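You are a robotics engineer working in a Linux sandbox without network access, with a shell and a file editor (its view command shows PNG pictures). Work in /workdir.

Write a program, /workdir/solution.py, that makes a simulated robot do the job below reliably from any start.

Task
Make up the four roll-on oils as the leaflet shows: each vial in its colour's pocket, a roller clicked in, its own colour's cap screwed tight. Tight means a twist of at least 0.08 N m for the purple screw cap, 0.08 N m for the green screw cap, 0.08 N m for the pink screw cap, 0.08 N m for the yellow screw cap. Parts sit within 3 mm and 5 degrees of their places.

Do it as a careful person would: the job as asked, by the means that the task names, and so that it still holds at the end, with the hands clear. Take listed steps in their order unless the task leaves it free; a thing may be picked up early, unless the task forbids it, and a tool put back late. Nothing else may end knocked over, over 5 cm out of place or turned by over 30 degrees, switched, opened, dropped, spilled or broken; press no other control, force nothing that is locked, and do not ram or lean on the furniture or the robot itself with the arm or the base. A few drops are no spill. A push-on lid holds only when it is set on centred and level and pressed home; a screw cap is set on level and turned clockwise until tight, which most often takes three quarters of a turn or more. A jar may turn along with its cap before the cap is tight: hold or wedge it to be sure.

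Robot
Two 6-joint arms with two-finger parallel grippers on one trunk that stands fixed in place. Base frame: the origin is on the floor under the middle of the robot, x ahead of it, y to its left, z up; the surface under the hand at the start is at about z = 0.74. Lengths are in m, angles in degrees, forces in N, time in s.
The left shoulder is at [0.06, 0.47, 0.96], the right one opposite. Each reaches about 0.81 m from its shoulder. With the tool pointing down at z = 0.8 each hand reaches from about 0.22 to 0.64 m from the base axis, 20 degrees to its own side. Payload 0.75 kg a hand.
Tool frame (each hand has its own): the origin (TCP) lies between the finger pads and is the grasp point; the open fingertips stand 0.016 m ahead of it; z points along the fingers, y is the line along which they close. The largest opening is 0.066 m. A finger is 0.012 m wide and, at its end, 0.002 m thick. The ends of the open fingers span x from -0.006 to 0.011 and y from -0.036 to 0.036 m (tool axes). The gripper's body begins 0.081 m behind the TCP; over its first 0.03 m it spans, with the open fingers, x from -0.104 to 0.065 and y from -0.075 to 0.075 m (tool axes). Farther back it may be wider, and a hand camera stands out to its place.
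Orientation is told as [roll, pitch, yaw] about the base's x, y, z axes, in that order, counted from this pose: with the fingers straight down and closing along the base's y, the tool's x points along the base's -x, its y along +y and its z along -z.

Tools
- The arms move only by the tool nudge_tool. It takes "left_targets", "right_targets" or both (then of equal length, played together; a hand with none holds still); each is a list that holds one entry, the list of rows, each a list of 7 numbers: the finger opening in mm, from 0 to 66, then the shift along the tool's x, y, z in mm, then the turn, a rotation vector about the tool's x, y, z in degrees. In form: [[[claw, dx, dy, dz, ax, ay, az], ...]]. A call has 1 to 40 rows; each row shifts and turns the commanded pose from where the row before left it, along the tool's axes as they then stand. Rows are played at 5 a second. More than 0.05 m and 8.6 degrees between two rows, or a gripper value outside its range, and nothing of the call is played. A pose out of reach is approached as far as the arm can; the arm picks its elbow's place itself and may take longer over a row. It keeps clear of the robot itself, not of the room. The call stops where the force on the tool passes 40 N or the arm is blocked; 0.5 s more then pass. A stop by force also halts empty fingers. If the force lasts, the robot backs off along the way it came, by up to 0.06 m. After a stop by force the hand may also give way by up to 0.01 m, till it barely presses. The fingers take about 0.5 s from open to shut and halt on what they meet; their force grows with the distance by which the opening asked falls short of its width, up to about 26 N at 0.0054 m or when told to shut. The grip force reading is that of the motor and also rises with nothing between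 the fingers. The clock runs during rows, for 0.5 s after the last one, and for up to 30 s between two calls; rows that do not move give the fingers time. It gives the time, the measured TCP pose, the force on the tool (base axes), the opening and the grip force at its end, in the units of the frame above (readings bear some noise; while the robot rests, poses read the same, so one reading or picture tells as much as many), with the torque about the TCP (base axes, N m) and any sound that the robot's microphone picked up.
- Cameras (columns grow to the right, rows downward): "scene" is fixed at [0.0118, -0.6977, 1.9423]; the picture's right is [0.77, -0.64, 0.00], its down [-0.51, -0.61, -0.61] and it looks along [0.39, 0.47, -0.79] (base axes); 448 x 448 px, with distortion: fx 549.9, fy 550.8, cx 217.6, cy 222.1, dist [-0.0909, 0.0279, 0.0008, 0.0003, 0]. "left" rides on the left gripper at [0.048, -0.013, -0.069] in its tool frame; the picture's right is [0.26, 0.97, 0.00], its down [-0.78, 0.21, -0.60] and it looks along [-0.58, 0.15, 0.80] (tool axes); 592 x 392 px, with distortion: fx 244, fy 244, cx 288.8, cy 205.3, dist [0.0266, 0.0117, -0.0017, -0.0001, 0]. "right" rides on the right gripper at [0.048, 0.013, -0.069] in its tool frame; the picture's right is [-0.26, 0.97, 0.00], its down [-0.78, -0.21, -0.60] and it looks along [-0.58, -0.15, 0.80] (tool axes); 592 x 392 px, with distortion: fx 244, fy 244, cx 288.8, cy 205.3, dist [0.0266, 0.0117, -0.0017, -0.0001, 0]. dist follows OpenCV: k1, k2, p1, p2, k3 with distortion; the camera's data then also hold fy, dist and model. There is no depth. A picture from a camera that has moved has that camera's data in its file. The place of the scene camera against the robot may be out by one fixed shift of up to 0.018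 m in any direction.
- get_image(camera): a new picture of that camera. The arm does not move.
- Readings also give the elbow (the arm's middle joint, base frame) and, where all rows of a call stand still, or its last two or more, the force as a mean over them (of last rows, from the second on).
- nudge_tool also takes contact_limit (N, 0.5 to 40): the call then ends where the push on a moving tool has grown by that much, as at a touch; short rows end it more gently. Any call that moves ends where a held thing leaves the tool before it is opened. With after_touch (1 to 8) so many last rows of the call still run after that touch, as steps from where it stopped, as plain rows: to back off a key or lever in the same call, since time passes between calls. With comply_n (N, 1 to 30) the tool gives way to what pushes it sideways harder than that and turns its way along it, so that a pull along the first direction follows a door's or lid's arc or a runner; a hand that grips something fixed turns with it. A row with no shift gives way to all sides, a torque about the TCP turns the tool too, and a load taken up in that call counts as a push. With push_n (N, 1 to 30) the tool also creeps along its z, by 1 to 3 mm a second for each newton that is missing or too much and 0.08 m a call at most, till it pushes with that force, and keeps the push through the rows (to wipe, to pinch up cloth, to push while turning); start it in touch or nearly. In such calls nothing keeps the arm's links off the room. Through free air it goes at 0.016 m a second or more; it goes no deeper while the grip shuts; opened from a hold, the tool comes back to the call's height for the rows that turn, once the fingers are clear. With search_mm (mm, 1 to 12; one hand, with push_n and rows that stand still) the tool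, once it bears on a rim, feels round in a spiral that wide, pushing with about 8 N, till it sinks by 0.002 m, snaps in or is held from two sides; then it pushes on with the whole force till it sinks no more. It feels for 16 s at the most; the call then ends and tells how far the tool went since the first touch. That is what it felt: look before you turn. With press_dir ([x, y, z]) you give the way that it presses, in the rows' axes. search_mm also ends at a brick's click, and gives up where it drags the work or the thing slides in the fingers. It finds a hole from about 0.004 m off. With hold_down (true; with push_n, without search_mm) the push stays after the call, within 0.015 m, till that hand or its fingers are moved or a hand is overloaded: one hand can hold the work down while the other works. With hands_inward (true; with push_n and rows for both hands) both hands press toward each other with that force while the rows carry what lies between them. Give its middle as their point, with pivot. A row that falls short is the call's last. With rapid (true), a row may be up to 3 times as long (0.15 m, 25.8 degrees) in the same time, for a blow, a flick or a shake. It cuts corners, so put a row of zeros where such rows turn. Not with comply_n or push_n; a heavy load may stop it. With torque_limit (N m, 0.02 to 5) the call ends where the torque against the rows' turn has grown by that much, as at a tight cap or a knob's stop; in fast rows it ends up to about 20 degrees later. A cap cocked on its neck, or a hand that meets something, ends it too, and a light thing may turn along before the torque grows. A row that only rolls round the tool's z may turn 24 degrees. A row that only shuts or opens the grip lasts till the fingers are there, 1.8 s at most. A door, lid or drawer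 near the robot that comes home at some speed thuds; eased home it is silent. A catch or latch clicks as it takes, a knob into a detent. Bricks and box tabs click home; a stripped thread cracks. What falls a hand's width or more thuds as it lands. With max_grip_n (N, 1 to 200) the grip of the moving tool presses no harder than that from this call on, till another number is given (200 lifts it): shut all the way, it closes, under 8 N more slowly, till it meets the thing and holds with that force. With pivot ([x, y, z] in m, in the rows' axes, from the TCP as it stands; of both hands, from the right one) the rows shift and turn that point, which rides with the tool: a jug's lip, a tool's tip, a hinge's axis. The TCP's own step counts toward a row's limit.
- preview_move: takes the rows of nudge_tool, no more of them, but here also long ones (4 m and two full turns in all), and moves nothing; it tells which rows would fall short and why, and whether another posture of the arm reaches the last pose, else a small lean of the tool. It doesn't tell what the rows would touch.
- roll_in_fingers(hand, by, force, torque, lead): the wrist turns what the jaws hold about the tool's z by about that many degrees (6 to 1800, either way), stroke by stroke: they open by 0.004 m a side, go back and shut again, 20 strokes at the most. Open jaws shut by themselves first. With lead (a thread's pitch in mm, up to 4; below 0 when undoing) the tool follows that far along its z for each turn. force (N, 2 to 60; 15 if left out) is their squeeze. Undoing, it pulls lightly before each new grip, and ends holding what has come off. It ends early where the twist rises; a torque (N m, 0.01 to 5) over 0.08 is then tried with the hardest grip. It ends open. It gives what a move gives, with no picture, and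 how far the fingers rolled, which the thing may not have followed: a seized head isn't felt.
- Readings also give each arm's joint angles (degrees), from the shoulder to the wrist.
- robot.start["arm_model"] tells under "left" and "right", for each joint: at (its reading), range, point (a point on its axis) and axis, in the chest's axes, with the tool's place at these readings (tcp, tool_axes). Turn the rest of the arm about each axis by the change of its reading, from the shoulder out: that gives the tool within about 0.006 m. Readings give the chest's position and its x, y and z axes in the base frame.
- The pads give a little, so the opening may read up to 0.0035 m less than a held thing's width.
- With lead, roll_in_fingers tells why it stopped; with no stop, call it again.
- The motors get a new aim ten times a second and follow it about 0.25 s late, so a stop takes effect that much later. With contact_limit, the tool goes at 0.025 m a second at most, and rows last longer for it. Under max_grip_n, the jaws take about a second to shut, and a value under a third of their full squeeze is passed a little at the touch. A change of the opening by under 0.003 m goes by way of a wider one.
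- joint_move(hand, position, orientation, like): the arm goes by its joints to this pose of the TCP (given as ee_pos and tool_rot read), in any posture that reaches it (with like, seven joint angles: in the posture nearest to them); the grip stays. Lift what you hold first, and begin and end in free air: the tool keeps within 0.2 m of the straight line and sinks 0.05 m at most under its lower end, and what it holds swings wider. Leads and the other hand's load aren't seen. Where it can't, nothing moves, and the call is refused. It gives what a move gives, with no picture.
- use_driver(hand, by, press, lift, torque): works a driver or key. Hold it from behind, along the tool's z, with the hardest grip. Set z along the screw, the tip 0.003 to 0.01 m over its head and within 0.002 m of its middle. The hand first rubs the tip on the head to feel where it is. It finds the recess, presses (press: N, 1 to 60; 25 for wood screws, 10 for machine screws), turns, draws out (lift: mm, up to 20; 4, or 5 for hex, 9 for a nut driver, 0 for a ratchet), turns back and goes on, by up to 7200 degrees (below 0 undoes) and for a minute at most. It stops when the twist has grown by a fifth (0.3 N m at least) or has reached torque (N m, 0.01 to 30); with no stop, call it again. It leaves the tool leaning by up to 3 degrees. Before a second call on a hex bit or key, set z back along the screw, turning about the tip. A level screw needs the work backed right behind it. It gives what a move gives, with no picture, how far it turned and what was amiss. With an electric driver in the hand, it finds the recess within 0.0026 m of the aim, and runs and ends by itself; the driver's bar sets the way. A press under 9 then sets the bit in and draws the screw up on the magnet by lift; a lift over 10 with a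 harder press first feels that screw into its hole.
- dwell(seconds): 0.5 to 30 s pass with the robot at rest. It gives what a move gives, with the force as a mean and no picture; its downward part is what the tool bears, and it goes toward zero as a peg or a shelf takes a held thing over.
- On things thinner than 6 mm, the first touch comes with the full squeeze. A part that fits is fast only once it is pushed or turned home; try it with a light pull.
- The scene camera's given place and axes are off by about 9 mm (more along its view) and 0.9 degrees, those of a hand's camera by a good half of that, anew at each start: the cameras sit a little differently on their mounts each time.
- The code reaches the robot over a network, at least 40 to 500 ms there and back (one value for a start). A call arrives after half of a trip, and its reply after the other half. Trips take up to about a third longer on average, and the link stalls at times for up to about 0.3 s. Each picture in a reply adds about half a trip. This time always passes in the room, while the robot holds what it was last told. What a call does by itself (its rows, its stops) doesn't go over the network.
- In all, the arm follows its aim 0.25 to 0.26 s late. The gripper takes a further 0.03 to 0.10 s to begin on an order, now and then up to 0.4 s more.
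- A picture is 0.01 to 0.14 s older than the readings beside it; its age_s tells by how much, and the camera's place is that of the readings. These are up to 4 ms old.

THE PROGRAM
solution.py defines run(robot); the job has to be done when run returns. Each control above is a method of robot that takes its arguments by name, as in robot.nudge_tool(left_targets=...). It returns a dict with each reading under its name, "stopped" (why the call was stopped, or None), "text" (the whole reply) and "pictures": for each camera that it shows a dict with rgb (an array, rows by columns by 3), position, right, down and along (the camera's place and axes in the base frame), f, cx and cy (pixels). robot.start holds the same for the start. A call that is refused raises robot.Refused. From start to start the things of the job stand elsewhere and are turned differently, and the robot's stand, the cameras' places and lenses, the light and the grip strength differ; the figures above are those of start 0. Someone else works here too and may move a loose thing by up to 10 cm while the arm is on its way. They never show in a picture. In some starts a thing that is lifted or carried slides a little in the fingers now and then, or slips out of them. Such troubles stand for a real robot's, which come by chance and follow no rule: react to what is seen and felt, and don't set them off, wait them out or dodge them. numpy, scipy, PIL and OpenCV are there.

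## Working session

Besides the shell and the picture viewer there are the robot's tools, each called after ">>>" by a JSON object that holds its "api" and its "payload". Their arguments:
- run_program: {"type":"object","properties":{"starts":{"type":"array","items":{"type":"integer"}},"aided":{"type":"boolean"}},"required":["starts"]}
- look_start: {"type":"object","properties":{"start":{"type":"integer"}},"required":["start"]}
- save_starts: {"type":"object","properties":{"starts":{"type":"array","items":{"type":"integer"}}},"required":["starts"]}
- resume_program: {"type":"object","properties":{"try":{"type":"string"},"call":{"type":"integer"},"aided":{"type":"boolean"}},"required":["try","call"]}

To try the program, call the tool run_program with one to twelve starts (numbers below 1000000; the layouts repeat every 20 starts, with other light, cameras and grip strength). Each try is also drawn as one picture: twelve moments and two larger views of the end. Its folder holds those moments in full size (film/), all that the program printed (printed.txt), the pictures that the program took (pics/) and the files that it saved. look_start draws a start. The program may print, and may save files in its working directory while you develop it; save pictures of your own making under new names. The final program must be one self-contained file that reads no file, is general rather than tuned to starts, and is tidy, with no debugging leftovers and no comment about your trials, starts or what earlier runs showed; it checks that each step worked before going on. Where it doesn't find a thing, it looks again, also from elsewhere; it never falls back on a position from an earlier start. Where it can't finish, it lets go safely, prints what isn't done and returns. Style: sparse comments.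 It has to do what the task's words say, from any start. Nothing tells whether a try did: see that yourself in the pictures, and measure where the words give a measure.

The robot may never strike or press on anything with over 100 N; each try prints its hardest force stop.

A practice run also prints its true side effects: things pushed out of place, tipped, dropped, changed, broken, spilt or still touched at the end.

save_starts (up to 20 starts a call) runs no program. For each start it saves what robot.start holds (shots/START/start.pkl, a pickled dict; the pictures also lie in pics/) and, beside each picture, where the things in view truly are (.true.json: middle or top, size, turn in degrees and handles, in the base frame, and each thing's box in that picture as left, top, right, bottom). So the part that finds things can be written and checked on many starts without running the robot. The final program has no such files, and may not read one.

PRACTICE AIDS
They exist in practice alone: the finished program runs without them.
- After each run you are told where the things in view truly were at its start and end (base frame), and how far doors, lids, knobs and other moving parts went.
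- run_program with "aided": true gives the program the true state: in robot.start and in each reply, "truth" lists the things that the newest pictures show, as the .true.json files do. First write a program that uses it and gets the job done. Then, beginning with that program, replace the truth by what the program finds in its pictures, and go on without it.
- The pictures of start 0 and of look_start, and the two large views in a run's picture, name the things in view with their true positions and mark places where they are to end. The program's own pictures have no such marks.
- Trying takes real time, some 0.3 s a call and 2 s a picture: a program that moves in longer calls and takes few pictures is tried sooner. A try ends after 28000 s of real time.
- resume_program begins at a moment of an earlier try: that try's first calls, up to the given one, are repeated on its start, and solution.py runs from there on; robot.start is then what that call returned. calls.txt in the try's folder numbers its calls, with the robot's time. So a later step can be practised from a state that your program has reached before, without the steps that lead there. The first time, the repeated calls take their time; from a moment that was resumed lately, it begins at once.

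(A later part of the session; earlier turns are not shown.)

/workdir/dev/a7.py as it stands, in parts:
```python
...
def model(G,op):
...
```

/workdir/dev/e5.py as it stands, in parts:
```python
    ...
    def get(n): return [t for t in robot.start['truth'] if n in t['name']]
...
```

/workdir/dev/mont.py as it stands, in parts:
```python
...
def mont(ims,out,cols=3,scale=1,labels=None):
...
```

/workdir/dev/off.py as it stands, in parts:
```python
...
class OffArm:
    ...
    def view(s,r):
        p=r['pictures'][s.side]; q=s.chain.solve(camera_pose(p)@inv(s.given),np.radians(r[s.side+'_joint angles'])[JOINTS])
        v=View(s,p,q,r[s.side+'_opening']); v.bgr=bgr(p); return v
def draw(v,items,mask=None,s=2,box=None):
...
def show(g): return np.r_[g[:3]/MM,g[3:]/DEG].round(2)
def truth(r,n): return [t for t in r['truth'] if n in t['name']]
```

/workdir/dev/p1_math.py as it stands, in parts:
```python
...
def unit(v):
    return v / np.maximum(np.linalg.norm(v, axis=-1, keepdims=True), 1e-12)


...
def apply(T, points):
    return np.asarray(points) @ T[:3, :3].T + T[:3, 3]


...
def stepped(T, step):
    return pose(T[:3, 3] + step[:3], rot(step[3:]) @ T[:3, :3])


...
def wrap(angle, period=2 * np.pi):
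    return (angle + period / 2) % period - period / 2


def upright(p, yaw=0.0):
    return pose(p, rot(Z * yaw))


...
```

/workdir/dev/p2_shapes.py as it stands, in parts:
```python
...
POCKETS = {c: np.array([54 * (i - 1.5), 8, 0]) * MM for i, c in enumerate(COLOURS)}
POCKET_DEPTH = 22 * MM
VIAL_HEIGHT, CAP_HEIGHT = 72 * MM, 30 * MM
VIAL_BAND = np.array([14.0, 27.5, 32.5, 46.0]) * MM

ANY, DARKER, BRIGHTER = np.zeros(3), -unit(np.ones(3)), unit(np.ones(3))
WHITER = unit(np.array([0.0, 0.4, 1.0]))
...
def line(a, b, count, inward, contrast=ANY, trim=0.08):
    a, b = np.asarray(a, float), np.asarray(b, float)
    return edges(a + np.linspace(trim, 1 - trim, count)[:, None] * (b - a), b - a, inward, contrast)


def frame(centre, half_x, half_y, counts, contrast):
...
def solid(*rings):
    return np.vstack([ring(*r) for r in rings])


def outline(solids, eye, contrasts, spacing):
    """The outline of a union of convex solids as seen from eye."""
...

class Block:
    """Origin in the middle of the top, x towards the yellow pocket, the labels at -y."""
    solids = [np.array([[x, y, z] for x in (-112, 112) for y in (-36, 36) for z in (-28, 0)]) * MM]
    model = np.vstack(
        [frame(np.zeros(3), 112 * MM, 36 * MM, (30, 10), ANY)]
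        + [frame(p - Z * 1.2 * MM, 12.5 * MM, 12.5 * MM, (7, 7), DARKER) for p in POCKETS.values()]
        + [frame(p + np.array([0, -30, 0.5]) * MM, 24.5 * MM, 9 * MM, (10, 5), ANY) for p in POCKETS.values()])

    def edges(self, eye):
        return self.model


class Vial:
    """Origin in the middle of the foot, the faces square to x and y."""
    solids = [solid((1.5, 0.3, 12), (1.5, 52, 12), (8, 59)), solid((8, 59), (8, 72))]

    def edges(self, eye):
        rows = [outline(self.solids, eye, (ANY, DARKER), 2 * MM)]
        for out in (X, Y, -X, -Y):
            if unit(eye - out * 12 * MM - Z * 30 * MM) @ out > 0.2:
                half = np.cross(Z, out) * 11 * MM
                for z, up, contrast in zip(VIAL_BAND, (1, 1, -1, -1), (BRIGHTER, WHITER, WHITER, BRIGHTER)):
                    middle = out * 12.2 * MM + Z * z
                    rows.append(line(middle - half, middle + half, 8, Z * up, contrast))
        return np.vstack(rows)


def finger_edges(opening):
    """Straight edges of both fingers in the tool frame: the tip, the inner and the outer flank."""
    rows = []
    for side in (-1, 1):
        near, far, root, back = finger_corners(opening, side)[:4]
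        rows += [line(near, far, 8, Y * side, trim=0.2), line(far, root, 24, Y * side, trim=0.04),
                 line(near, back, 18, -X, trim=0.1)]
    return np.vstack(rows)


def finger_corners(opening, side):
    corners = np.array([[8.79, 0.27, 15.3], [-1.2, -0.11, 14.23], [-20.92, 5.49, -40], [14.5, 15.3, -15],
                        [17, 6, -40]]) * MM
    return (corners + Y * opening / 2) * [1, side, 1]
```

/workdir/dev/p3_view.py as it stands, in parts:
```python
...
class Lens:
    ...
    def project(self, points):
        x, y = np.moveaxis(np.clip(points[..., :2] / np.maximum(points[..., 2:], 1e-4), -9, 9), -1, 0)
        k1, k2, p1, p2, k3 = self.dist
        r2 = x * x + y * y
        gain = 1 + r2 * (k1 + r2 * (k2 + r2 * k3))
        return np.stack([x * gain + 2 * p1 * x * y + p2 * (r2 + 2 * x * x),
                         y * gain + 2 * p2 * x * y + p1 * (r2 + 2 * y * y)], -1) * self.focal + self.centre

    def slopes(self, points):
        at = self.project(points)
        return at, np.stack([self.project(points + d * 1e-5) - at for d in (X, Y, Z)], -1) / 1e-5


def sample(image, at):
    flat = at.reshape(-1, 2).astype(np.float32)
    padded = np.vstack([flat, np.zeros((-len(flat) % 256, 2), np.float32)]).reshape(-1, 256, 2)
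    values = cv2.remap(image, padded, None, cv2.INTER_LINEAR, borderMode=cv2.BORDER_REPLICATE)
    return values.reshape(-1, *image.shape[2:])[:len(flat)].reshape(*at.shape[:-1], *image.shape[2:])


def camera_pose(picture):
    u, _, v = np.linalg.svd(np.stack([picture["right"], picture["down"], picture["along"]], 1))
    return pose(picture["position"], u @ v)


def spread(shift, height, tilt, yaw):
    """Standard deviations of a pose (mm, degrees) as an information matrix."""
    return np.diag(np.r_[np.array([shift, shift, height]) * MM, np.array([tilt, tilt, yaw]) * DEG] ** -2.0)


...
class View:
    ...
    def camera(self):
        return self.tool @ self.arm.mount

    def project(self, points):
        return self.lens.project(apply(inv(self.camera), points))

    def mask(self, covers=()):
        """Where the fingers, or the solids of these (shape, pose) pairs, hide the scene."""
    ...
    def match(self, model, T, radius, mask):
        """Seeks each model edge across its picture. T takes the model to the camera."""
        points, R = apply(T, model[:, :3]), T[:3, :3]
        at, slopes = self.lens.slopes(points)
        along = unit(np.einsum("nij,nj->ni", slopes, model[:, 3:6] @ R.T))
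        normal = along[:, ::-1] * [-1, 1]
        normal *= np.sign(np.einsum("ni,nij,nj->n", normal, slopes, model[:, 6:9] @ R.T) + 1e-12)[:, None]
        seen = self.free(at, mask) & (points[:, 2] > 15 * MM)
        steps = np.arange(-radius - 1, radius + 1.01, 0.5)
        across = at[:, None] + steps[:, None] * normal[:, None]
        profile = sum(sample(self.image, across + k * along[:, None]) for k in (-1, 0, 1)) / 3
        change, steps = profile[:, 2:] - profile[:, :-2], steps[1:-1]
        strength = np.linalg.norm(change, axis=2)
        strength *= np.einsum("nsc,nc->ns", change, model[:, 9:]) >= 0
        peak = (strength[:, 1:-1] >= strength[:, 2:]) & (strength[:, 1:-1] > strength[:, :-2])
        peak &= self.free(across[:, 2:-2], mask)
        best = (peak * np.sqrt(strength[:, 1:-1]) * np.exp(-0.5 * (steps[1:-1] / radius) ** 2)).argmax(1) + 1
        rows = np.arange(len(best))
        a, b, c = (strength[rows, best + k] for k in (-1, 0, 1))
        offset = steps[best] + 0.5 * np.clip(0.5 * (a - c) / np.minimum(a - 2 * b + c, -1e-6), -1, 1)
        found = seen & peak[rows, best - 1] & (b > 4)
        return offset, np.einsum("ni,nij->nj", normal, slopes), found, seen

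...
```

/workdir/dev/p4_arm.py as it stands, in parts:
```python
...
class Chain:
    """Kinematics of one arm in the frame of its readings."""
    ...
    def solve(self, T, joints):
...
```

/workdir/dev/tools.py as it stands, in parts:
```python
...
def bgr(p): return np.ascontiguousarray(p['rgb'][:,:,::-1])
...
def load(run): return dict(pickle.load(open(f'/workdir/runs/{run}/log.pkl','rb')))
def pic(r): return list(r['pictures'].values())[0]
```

View /workdir/my/a.png

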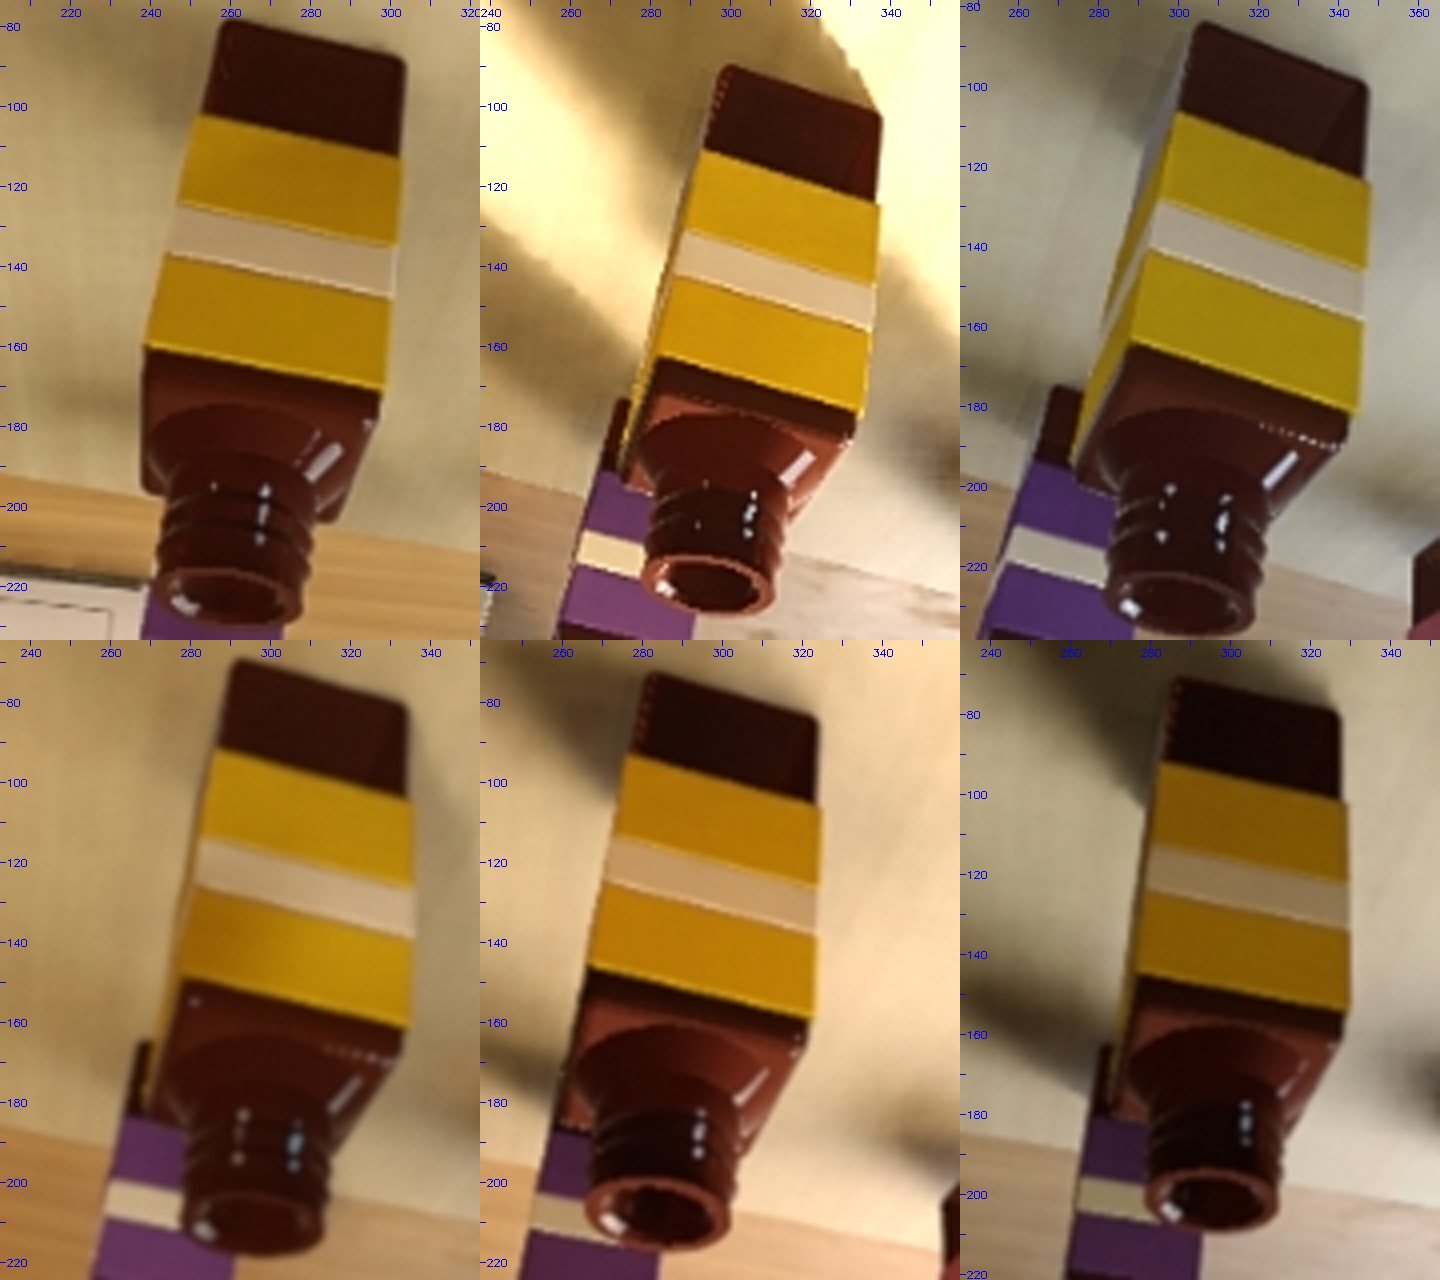

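```bash
cd /workdir; cat > dev/b2.py <<'EOF'
exec(open('/workdir/dev/off.py').read())
from scipy.optimize import least_squares
M=pickle.load(open('my/M.pkl','rb'))
# px in montage -> image px
def conv(k,pts,org):
    return np.array([[ (x-480*(k%3))/4-.5+org[0], (y-640*(k//3))/4-.5+org[1]] for x,y in pts])
P={0:(0,[(221,18),(406,58),(201,113),(403,158),(177,201),(399,246),(163,252),(395,298),(145,343),(385,391),(229,596)]),
   9:(1,[(724,62),(883,115),(704,150),(880,207),(682,226),(878,285),(673,273),(874,332),(660,355),(865,417),(708,585)]),
   13:(2,[(1196,18),(1368,83),(1178,111),(1370,184),(1157,196),(1368,270),(1147,247),(1366,323),(1131,340),(1360,415),(1180,603)]),
   10:(5,[(1175,675),(1340,713),(1160,760),(1347,803),(1148,842),(1349,886),(1143,889),(1351,934),(1136,968),(1351,1014),(1212,1203)])}
D=[]
for s,(k,pts) in P.items():
    L=load(f'007_start{s}')
    A=OffArm(L['start'],'left'); A.mount=M[s,'left']
    v=A.view(L['Lv2']); t=truth(L['start'],'lemon')[0]; G=upright(np.array(t['centre'])-Z*.036,t['yaw']*DEG)
    c=v.project(apply(G,Z*.04)).astype(int)
    D.append((v,upright(G[:3,3],t['yaw']*DEG+90*DEG),conv(k,pts,(c[0]-60,max(0,c[1]-85)))))
def pts(p):
    o=[]
    for z,w in zip([0,*p[:4]],[12,p[4],p[4],p[4],p[4]]):
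        o+=[[-w,w,z],[-w,-w,z]]
    return np.array(o+[[0,0,72]])*MM
def res(x):
    r=[]
    for i,(v,G,uv) in enumerate(D):
        T=stepped(G,x[5+6*i:11+6*i]*np.r_[[MM]*3,[DEG]*3]); q=pts(x[:5]); 
        a=v.project(apply(T,q)); b=v.project(apply(T,q*[1,-1,1]))
        r.append(((a if abs(a-uv).sum()<abs(b-uv).sum() else b)-uv).ravel()); r.append(x[5+6*i:11+6*i]/30)
    return np.concatenate(r)
o=least_squares(res,np.r_[16,29,34,48,12.2,np.zeros(6*len(D))]); print(o.x[:5],o.x[5:].reshape(-1,6),np.sqrt((o.fun**2).mean()))
EOF
python3 dev/b2.py
```

```text
[18.   31.96 39.57 51.83 12.52] [[ 2.85  2.21 -2.65 -0.37  1.1   3.05]
 [ 4.15  4.74 -0.98  1.57  0.65 -0.35]
 [ 2.39  2.75 -0.57  1.54 -0.11 -4.23]
 [-0.2   0.09 -1.63 -3.33  1.54  1.15]] 0.3534489222627333
```

```bash
cd /workdir; cat > dev/b3.py <<'EOF'
exec(open('/workdir/dev/off.py').read())
from scipy.optimize import least_squares
from scipy.spatial import cKDTree
M=pickle.load(open('my/M.pkl','rb'))
rng=np.random.default_rng(0)
class V:
    def __init__(s,p,sp=1.5):
        s.p=p; s.sp=sp
        b0,b1,b2,b3,w,top,cz,nr,cr,w2=p
        s.solids=[solid((cr,0.3,12),(cr,top,12)),solid((.3,b0,w),(.3,b3,w)),solid((11.5,top),(nr,cz)),solid((nr,cz),(nr,71.7))]
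    def edges(s,eye):
        b0,b1,b2,b3,w,top,cz,nr,cr,w2=s.p
        rows=[outline(s.solids,eye,(DARKER,ANY,DARKER,DARKER),s.sp*MM)]
        for out in (X,Y,-X,-Y):
            if unit(eye-out*12*MM-Z*30*MM)@out>0.2:
                half=np.cross(Z,out)*11*MM
                for z,up,c,ww in zip((b0,b1,b2,b3),(1,1,-1,-1),(BRIGHTER,WHITER,WHITER,BRIGHTER),(w,w2,w2,w)):
                    m=(out*ww+Z*z)*MM
                    rows.append(line(m-half,m+half,int(16/s.sp),Z*up,c))
        return np.vstack(rows)
def multi(v,sh,G,prior,n=16,sd=4,tl=2):
    m=v.mask()
    return max((v.fit(sh,G,prior,m,(8,6,4,3,2,2),start=stepped(G,rng.normal(size=6)*np.r_[[sd*MM]*3,[tl*DEG]*3])) for _ in range(n)),key=lambda f:f.hits)
p=np.array([18,31.5,38.5,51,12.3,54,59,7.5,1.5,12.4])
D=[]
for s in (0,3,9,10,13,15,17):
    L=load(f'007_start{s}')
    A=OffArm(L['start'],'left'); A.mount=M[s,'left']
    for n in ('Lv2','Lv1'):
        v=A.view(L[n]); t=truth(L['start'],'lemon')[0]; G=upright(np.array(t['centre'])-Z*.036,t['yaw']*DEG)
        f=multi(v,V(p),G,spread(8,8,4,4)); D.append([v,G,f.pose]); print(s,n,f.hits,f.seen,end='; ')
for it in range(4):
    E=[]
    for d in D:
        v,G,T=d; f=v.fit(V(p),G,spread(8,8,4,4),v.mask(),(3,2,2),start=T); d[2]=T=f.pose
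        cam=v.camera; model=V(p).edges(apply(inv(T),cam[:3,3])); Tc=inv(cam)@T
        off,sl,found,seen=v.match(model,Tc,2,v.mask())
        at,slp=v.lens.slopes(apply(Tc,model[:,:3])); al=unit(np.einsum('nij,nj->ni',slp,model[:,3:6]@Tc[:3,:3].T)); nr=al[:,::-1]*[-1,1]
        nr*=np.sign(np.einsum('ni,nij,nj->n',nr,slp,sl))[:,None]
        E.append(((at+off[:,None]*nr)[found],nr[found],cam))
    def res1(pp,i,st):
        v,G,T=D[i]; e,nr,cam=E[i]; T=stepped(T,st*np.r_[[MM]*3,[DEG]*3])
        m=V(pp,.5).edges(apply(inv(T),cam[:3,3])); q=v.lens.project(apply(inv(cam)@T,m[:,:3]))
        j=cKDTree(q).query(e)[1]; return ((e-q[j])*nr).sum(1)
    H=np.eye(10)*1e-2; g=np.zeros(10)
    for i in range(len(D)):
        r=res1(p,i,np.zeros(6)); w=1/(1+(r/.4)**2)
        J=np.stack([(res1(p+e[:10]*.15,i,e[10:]*.15)-res1(p-e[:10]*.15,i,-e[10:]*.15))/.3 for e in np.eye(16)],1)
        J=np.clip(J,-5,5)
        h=J.T@(J*w[:,None])+np.diag([0]*10+[.01]*6); b=-J.T@(w*r)
        k=np.linalg.solve(h[10:,10:],np.c_[h[10:,:10],b[10:]])
        H+=h[:10,:10]-h[:10,10:]@k[:,:10]; g+=b[:10]-h[:10,10:]@k[:,10]
    p=p+np.clip(np.linalg.solve(H,g),-1,1); print('\n',p,end='')
ims=[]
for v,G,T in D:
    f=v.fit(V(p),G,spread(8,8,4,4),v.mask(),(3,2,2),start=T); print(f.hits,f.seen,show(gap(G,f.pose))); c=v.project(apply(f.pose,Z*.04))
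    ims.append(draw(v,[(V(p),f.pose)],None,4,(c[0]-50,c[1]-75,c[0]+50,c[1]+85)))
mont(ims[:8:2],'my/a.png',4,1)
EOF
time python3 dev/b3.py
```

```text
0 Lv2 165 191; 0 Lv1 157 173; 3 Lv2 171 188; 3 Lv1 158 182; 9 Lv2 160 191; 9 Lv1 153 188; 10 Lv2 164 191; 10 Lv1 162 186; 13 Lv2 164 192; 13 Lv1 158 186; 15 Lv2 168 193; 15 Lv1 154 174; 17 Lv2 168 190; 17 Lv1 155 184; 
 [17.77 31.88 39.25 51.15 12.31 54.08 58.9   7.59  1.84 12.62]
 [17.75 31.73 39.17 51.25 12.31 54.12 58.27  7.66  1.97 12.43]
 [17.74 31.69 39.14 51.28 12.32 54.14 58.33  7.7   2.   12.39]
 [17.73 31.68 39.13 51.29 12.32 54.17 58.36  7.73  2.02 12.37]175 193 [ 1.26  2.36 -0.96 -0.21  1.21  2.97]
153 160 [ 1.51  2.49 -1.94 -0.18  1.24  2.98]
181 189 [ 1.16 -5.31  1.09 -1.29 -0.2   0.9 ]
167 182 [ 2.44 -5.86  0.05 -1.35 -0.1   1.02]
165 191 [ 3.3   4.87 -0.34  1.9   1.1   0.  ]
147 185 [ 4.31  6.93 -3.    1.29  1.52 -0.2 ]
168 189 [-1.03  0.54 -1.21 -3.14  2.32  1.87]
159 183 [-1.12 -1.32 -4.09 -3.51  2.8   1.56]
176 192 [ 1.42  3.15  0.49  2.07  0.13 -3.83]
150 184 [ 2.57  4.19 -0.84  2.17  0.26 -3.63]
178 191 [ 1.1  -8.52  3.06 -1.85 -1.42  1.45]
148 159 [ 3.1  -9.55  2.52 -1.92 -1.39  1.49]
173 191 [-0.79  3.03 -1.21 -1.22  1.9   0.4 ]
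150 180 [-0.43  2.3  -3.93 -1.37  2.33  0.94]
real	0m24.726s
user	0m23.182s
sys	0m2.579s
```

View /workdir/my/a.png

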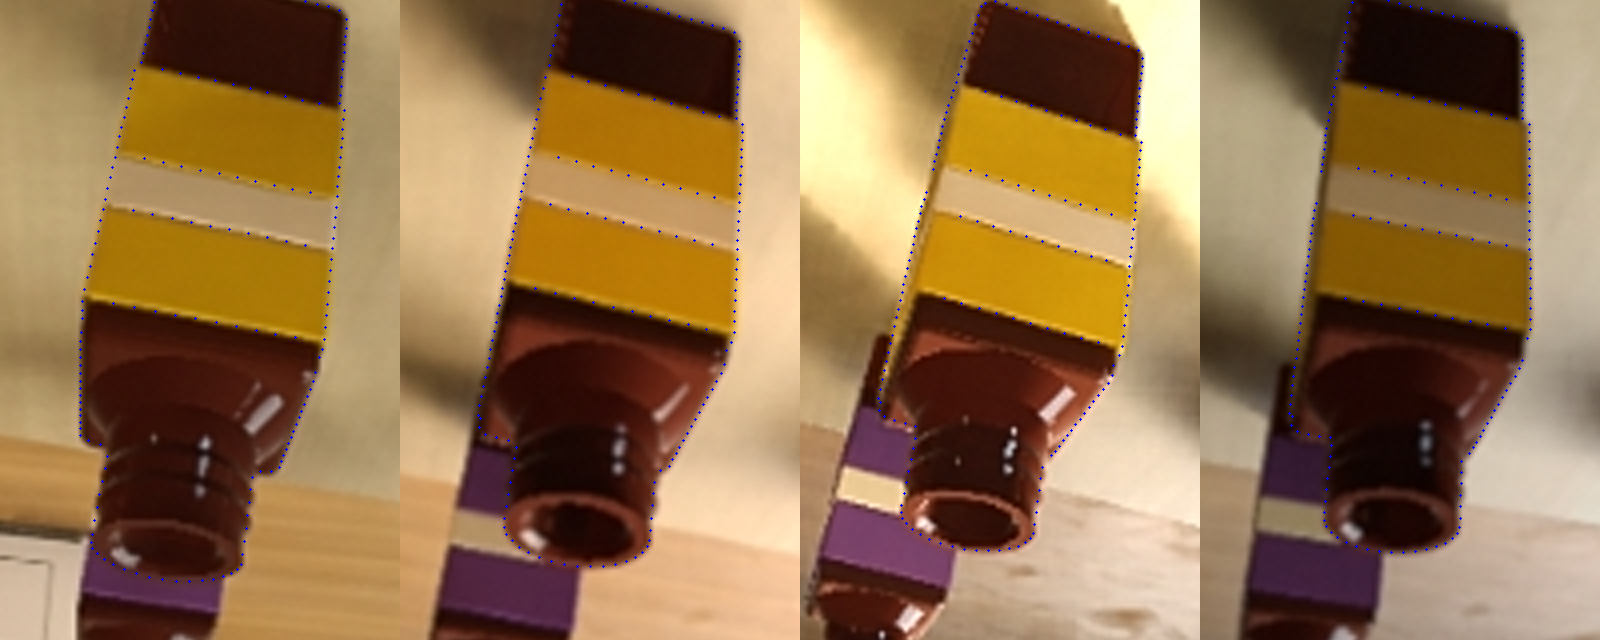

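```bash
cd /workdir; cat > dev/b4.py <<'EOF'
exec(open('/workdir/dev/off.py').read())
ims=[]
for s in (0,9,13,17):
    L=load(f'007_start{s}')
    for n in ('Lf66','Rb','Rt'): ims.append(bgr(pic(L[n])))
mont(ims,'my/a.png',3,.9)
EOF
python3 dev/b4.py
```

```text
(no output)
```

View /workdir/my/a.png

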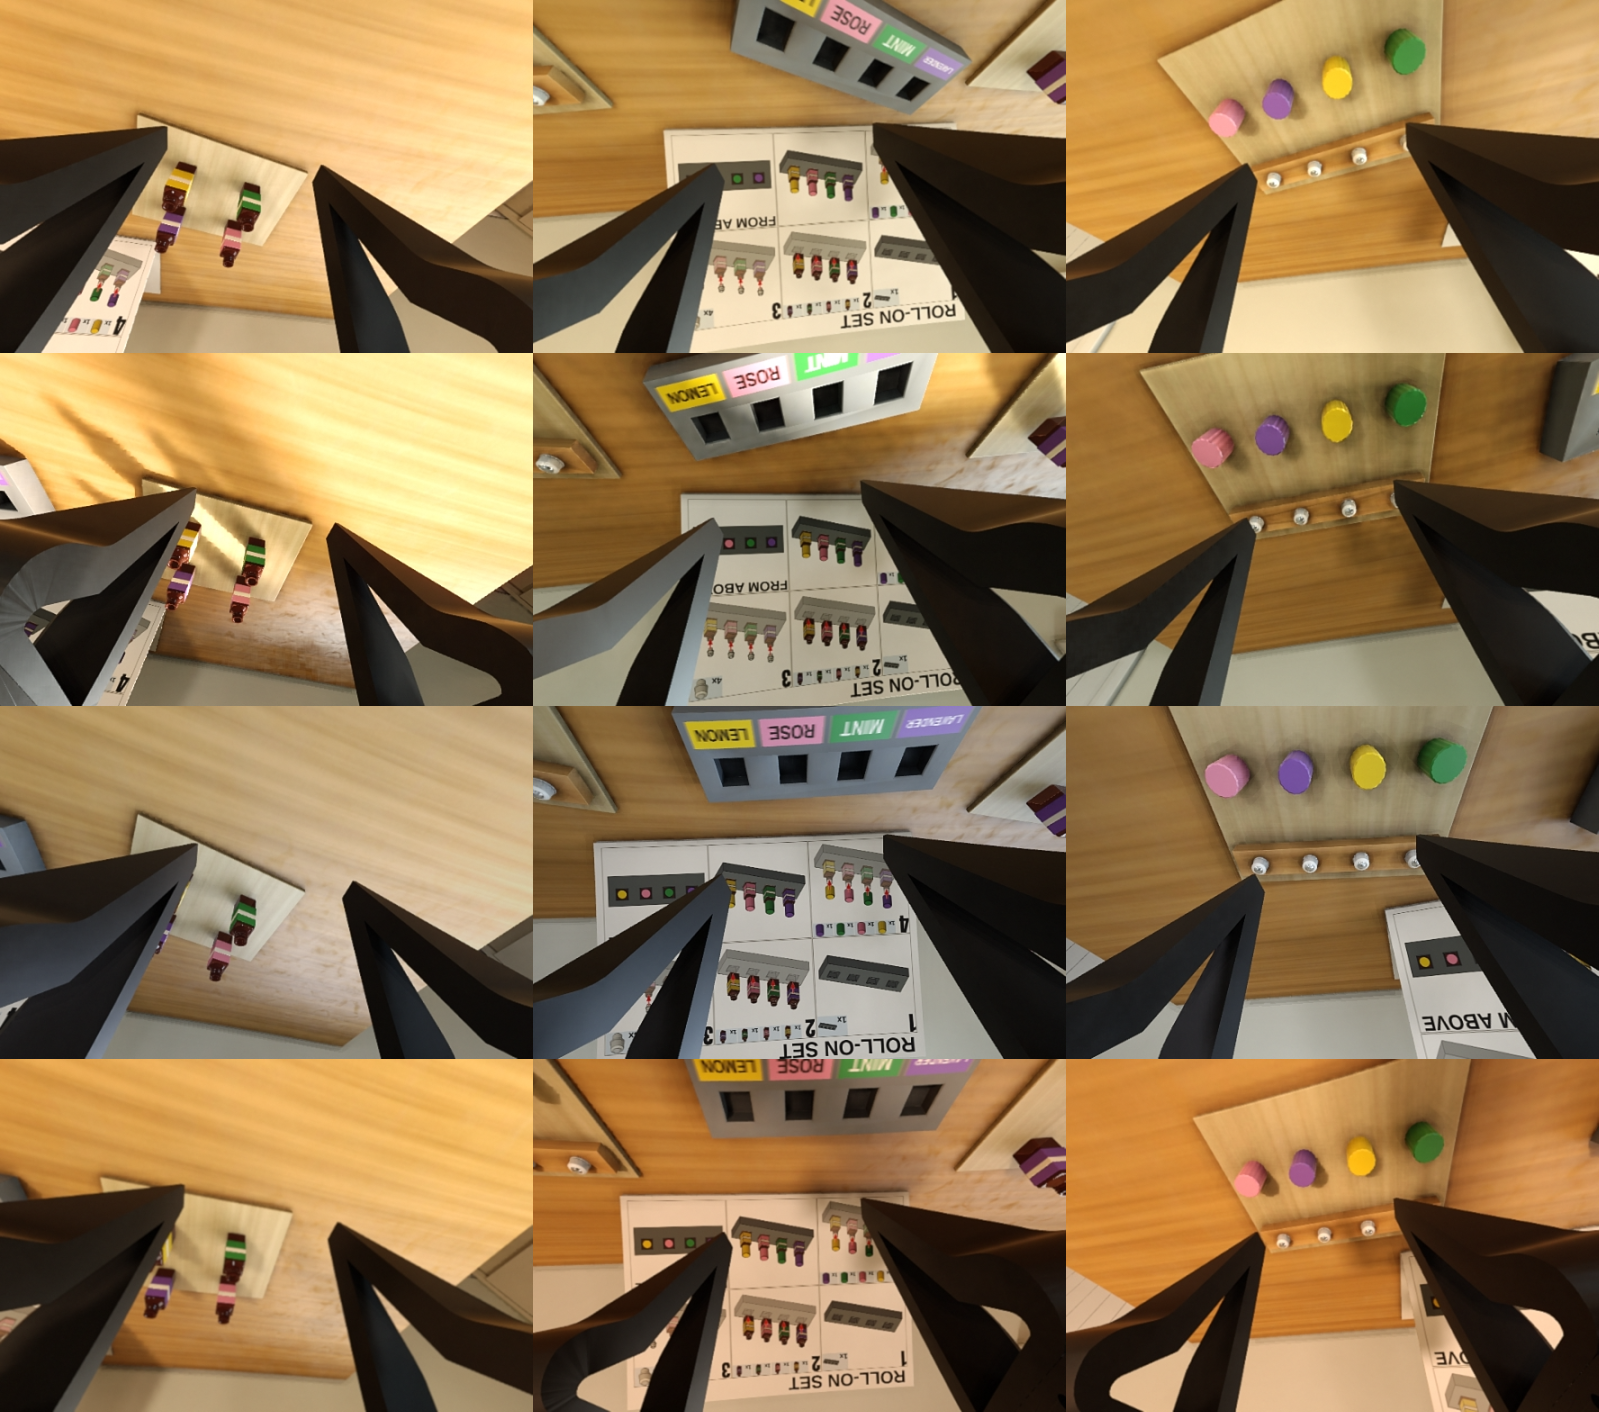

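```bash
cd /workdir; cat > dev/b5.py <<'EOF'
exec(open('/workdir/dev/off.py').read())
def tints(rgb):
    h,s,v=np.moveaxis(cv2.cvtColor(rgb/255,cv2.COLOR_RGB2HSV),2,0)
    out=[]
    for hue,width,lo,hi in((280,35,(.12,.3),(2,3)),(130,55,(.12,.3),(2,3)),(345,24,(.08,.2),(.62,.8)),(50,16,(.62,.88),(2,3))):
        out.append(np.exp(-(wrap(h-hue,360)/width)**4)*np.interp(s,[*lo,*hi],[0,1,1,0])*np.interp(v,[.1,.22],[0,1]))
    return out
ims=[]
for s in (0,3,9,10,13,15,17):
    L=load(f'007_start{s}')
    for n in ('Lv','Rb','Rt','Lv1'):
        p=pic(L[n]); t=tints(cv2.GaussianBlur(p['rgb'].astype(np.float32),(0,0),.7))
        o=sum(a[...,None]*np.array(c) for a,c in zip(t,((255,0,120),(0,255,0),(180,150,255),(0,255,255))))
        ims.append(np.clip(o*.8+bgr(p)*.25,0,255).astype(np.uint8))
mont(ims,'my/a.png',4,.6)
EOF
python3 dev/b5.py
```

```text
(no output)
```

View /workdir/my/a.png

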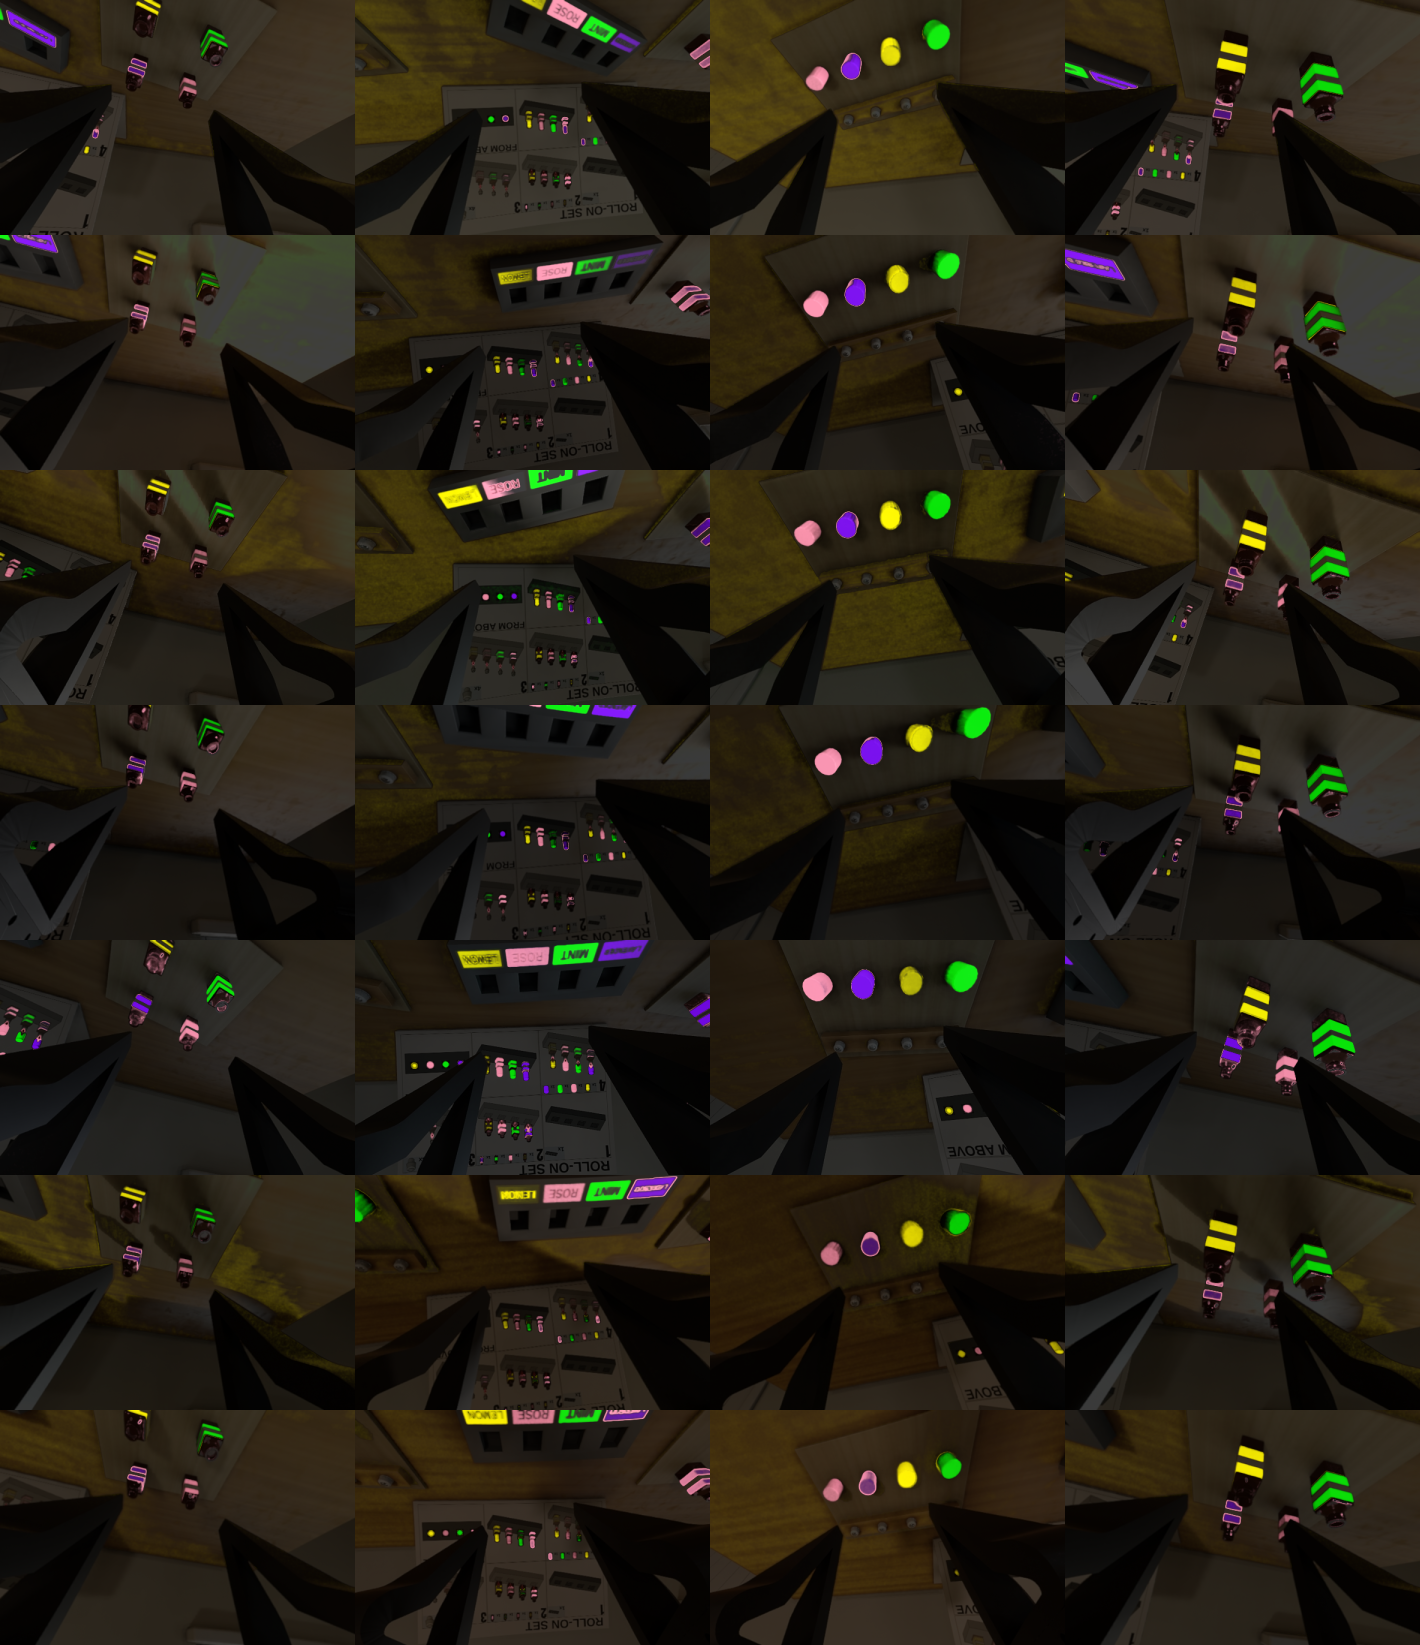

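```bash
cd /workdir; python3 - <<'EOF'
import re
s=open('dev/p2_shapes.py').read()
a=s.index('class Block:'); b=s.index('def finger_edges')
s=s[:a]+'''class Block:
    """Origin in the middle of the top, x towards the yellow pocket, the labels at -y."""
    solids = [np.array([[x, y, z] for x in (-112, 112) for y in (-36, 36) for z in (-28, 0)]) * MM]
    model = np.vstack(
        [frame(np.zeros(3), 112 * MM, 36 * MM, (30, 10), ANY)]
        + [frame(p - Z * 1.2 * MM, 12.5 * MM, 12.5 * MM, (7, 7), DARKER) for p in POCKETS.values()]
        + [frame(p + LABEL, 24.5 * MM, 9 * MM, (10, 5), ANY) for p in POCKETS.values()])

    def edges(self, eye):
        return self.model


class Vial:
    """Origin in the middle of the foot, the faces square to x and y."""
    solids = [solid((2, 0.3, 12), (2, 54.2, 12)), solid((0.3, 17.7, 12.3), (0.3, 51.3, 12.3)),
              solid((11.5, 54.2), (7.7, 58.4)), solid((7.7, 58.4), (7.7, 71.7))]

    def faces(self, eye):
        return [out for out in (X, Y, -X, -Y) if unit(eye - out * 12 * MM - Z * 35 * MM) @ out > 0.2]

    def edges(self, eye):
        rows = [outline(self.solids, eye, (DARKER, ANY, DARKER, DARKER), 2 * MM)]
        for out in self.faces(eye):
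            half = np.cross(Z, out) * 11 * MM
            for z, up, contrast in ((17.7, 1, BRIGHTER), (31.7, 1, WHITER), (39.1, -1, WHITER), (51.3, -1, BRIGHTER)):
                middle = (out * 12.35 + Z * z) * MM
                rows.append(line(middle - half, middle + half, 8, Z * up, contrast))
        return np.vstack(rows)

    def paint(self, eye):
        return np.array([out * 12.3 + np.cross(Z, out) * a + Z * z for out in self.faces(eye)
                         for a in (-7, -2, 2, 7) for z in (25, 28, 43, 47)]).reshape(-1, 3) * MM


class Cap:
    """Origin in the middle of the rim."""
    solids = [solid((11.5, 0), (11.5, 29.2), (10.7, 30))]

    def edges(self, eye):
        return outline(self.solids, eye, (ANY,), 1.5 * MM)

    def paint(self, eye):
        return solid((7, 8), (7, 22))


class Roller:
    """Origin in the middle of the flange's underside."""
    solids = [solid((7.5, 0), (7.5, 1.3)), solid((6.9, 1.3), (6.9, 9.5), (4.8, 12.3), (2, 13.6))]

    def edges(self, eye):
        return outline(self.solids, eye, (WHITER, WHITER), 1 * MM)


BLOCK, VIAL, CAP, ROLLER = Block(), Vial(), Cap(), Roller()


'''+s[b:]
s=s.replace('VIAL_BAND = np.array([14.0, 27.5, 32.5, 46.0]) * MM\n','').replace('POCKET_DEPTH = 22 * MM','LABEL = np.array([0, -30, 0.5]) * MM\nPOCKET_DEPTH = 22 * MM')
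open('dev/p2_shapes.py','w').write(s)
EOF
cat > dev/b6.py <<'EOF'
exec(open('/workdir/dev/off.py').read())
M=pickle.load(open('my/M.pkl','rb'))
rng=np.random.default_rng(0)
def multi(v,sh,G,prior,n=12,sd=6,tl=2):
    m=v.mask()
    return max((v.fit(sh,G,prior,m,(10,8,6,4,3,2,2),start=stepped(G,rng.normal(size=6)*np.r_[[sd*MM]*3,[tl*DEG]*3])) for _ in range(n)),key=lambda f:f.hits)
def hs(c):
    h,s,v=cv2.cvtColor(np.float32([[c]])/255,cv2.COLOR_RGB2HSV)[0,0]; return '%3d/%.2f'%(h,s)
for s in (0,3,9,10,13,15,17):
    L=load(f'007_start{s}')
    A=OffArm(L['start'],'right'); A.mount=M[s,'right']
    v=A.view(L['Rb']); t=truth(L['start'],'block')[0]; G=upright(np.array(t['centre'])+Z*.014,t['yaw']*DEG)
    f=multi(v,BLOCK,G,spread(10,10,3,3),20)
    grey=np.median(sample(v.image,v.project(apply(f.pose,[[x*MM,.028,0] for x in range(-100,100,5)]))),0); w=grey.mean()/grey
    print(s,'block',f.hits,f.seen,show(gap(G,f.pose)),grey,end=' | ')
    v=A.view(L['Rt']); o=[]
    for c in COLOURS:
        t=truth(L['start'],c)[0]; G=upright([*t['centre'][:2],.748]); f=multi(v,CAP,G,spread(10,10,3,1))
        col=np.median(sample(v.image,v.project(apply(f.pose,CAP.paint(0)))),0); o.append(hs(col)+'>'+hs(col*w))
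    print('\n   caps',*o)
    A=OffArm(L['start'],'left'); A.mount=M[s,'left']; v=A.view(L['Lv']); o=[]
    for c in ('lavender','mint','rose','lemon'):
        t=truth(L['start'],c)[0]; G=upright([*t['centre'][:2],.748],t['yaw']*DEG); f=multi(v,VIAL,G,spread(10,10,3,3))
        P=VIAL.paint(apply(inv(f.pose),v.camera[:3,3]))
        if not len(P): o.append('-'); continue
        col=np.median(sample(v.image,v.project(apply(f.pose,P))),0); P[:,2]=.0354; g=np.median(sample(v.image,v.project(apply(f.pose,P))),0)
        o.append('%d/%d '%(f.hits,f.seen)+hs(col)+'>'+hs(col*g.mean()/g))
    print('   vials',*o)
EOF
time python3 dev/b6.py
```

```text
0 block 264 269 [ -2.84 -13.27  -7.39  -0.35   3.18  -1.41] [131.97 130.74 117.32] | 
   caps 298/0.38>283/0.44 111/0.55>116/0.50   0/0.31>344/0.31  48/0.83> 48/0.81
   vials 113/113 313/0.44>274/0.49 145/162  90/0.67>104/0.54 164/171   5/0.51>339/0.31 61/63  43/0.89> 53/0.81
3 block 223 312 [  0.52 -14.04  -3.16  -0.24   2.31   1.72] [138.37 134.85 129.11] | 
   caps 278/0.48>273/0.50 116/0.40>123/0.40 348/0.40>343/0.39  48/0.85> 50/0.83
   vials 105/119 328/0.50>280/0.48 114/164  74/0.66> 93/0.47 136/137   8/0.56>345/0.34 106/124  39/0.90> 51/0.79
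9 block 210 251 [-2.22 -0.79  0.84  0.22  0.52  0.44] [157.45 155.46 139.08] | 
   caps 285/0.44>274/0.50 116/0.66>120/0.62 355/0.40>344/0.40  49/0.91> 49/0.90
   vials 118/120 321/0.45>276/0.47 138/162  90/0.68>104/0.53 116/136   6/0.49>342/0.34 114/126  42/0.90> 52/0.82
10 block 168 177 [ 4.71  2.94  1.81 -0.98 -2.04  2.02] [118.86 124.1  128.22] | 
   caps 270/0.50>277/0.49 127/0.61>124/0.60 340/0.36>346/0.39  51/0.85> 48/0.86
   vials 101/114 317/0.47>276/0.51 83/124  86/0.66>100/0.52 152/168   3/0.50>338/0.32 26/83  42/0.28> 61/0.02
13 block 263 284 [-1.47  0.04  0.15  2.29  1.59 -3.54] [105.56 114.73 123.06] | 
   caps 267/0.49>280/0.45 136/0.52>126/0.48 337/0.35>349/0.40  51/0.79> 46/0.82
   vials 112/113 275/0.50>267/0.53 129/163 112/0.52>122/0.44 165/170 351/0.40>336/0.30 -
15 block 288 299 [ 4.77  6.13  4.05 -1.24 -3.61  1.99] [173.24 153.07 132.91] | 
   caps 316/0.50>287/0.49 101/0.75>108/0.71   2/0.52>351/0.44  40/0.96> 45/0.95
   vials 117/137 322/0.48>278/0.50 91/126  94/0.69>108/0.55 128/138   6/0.54>342/0.37 107/126  41/0.91> 51/0.81
17 block 214 222 [-6.07 -6.5  -3.94  1.64  3.87 -2.4 ] [120.59 101.01  82.82] | 
   caps 319/0.45>275/0.47  98/0.62>115/0.54   2/0.43>333/0.30  43/0.92> 52/0.89
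   vials 125/136 318/0.46>277/0.48 109/128  98/0.62>112/0.50 124/136   3/0.48>340/0.34 70/119  41/0.70>243/0.11
real	0m25.144s
user	0m24.986s
sys	0m0.201s
```

```bash
cd /workdir; cat > dev/b7.py <<'EOF'
exec(open('/workdir/dev/off.py').read())
ims=[]
for s in (0,3,5,8,12,17):
    st=pickle.load(open(f'shots/{s}/start.pkl','rb')); p=st['pictures']['scene']; L=Lens(p); C=camera_pose(p)
    xs=np.arange(.9,0,-.003); ys=np.arange(.8,-.8,-.003)
    G=np.stack(np.broadcast_arrays(xs[:,None],ys[None],.74),-1)
    im=sample(bgr(p),L.project(apply(inv(C),G))).copy()
    for x in (.1,.2,.3): r=int((.9-x)/.003); im[r,::6]=(0,0,255)
    ims.append(im)
mont(ims,'my/a.png',3,1)
c=Chain(st,'right'); print(c.shoulder, np.degrees(c.limits), c.points)
print([ (t['name'],t['centre'],t['yaw']) for t in pickle.load(open('shots/8/start.pkl','rb')).get('truth',[]) if 'block' in t['name']])
print([t for t in json.load(open(glob.glob('shots/8/pics/*scene*.true.json')[0])) if 'block' in str(t)] if glob.glob('shots/8/pics/*scene*.true.json') else os.listdir('shots/8'))
EOF
python3 dev/b7.py
```

```text
[ 0.06 -0.47  0.96] [[-175.  175.]
 [-104.   70.]
 [   2.  178.]
 [-175.  175.]
 [-105.  126.]
 [-175.  175.]] [[ 0.06 -0.47  0.91]
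 [ 0.06 -0.47  0.96]
 [ 0.11 -0.46  1.26]
 [ 0.29 -0.4   1.23]
 [ 0.39 -0.37  1.21]
 [ 0.39 -0.37  1.11]]
[]
[]
```

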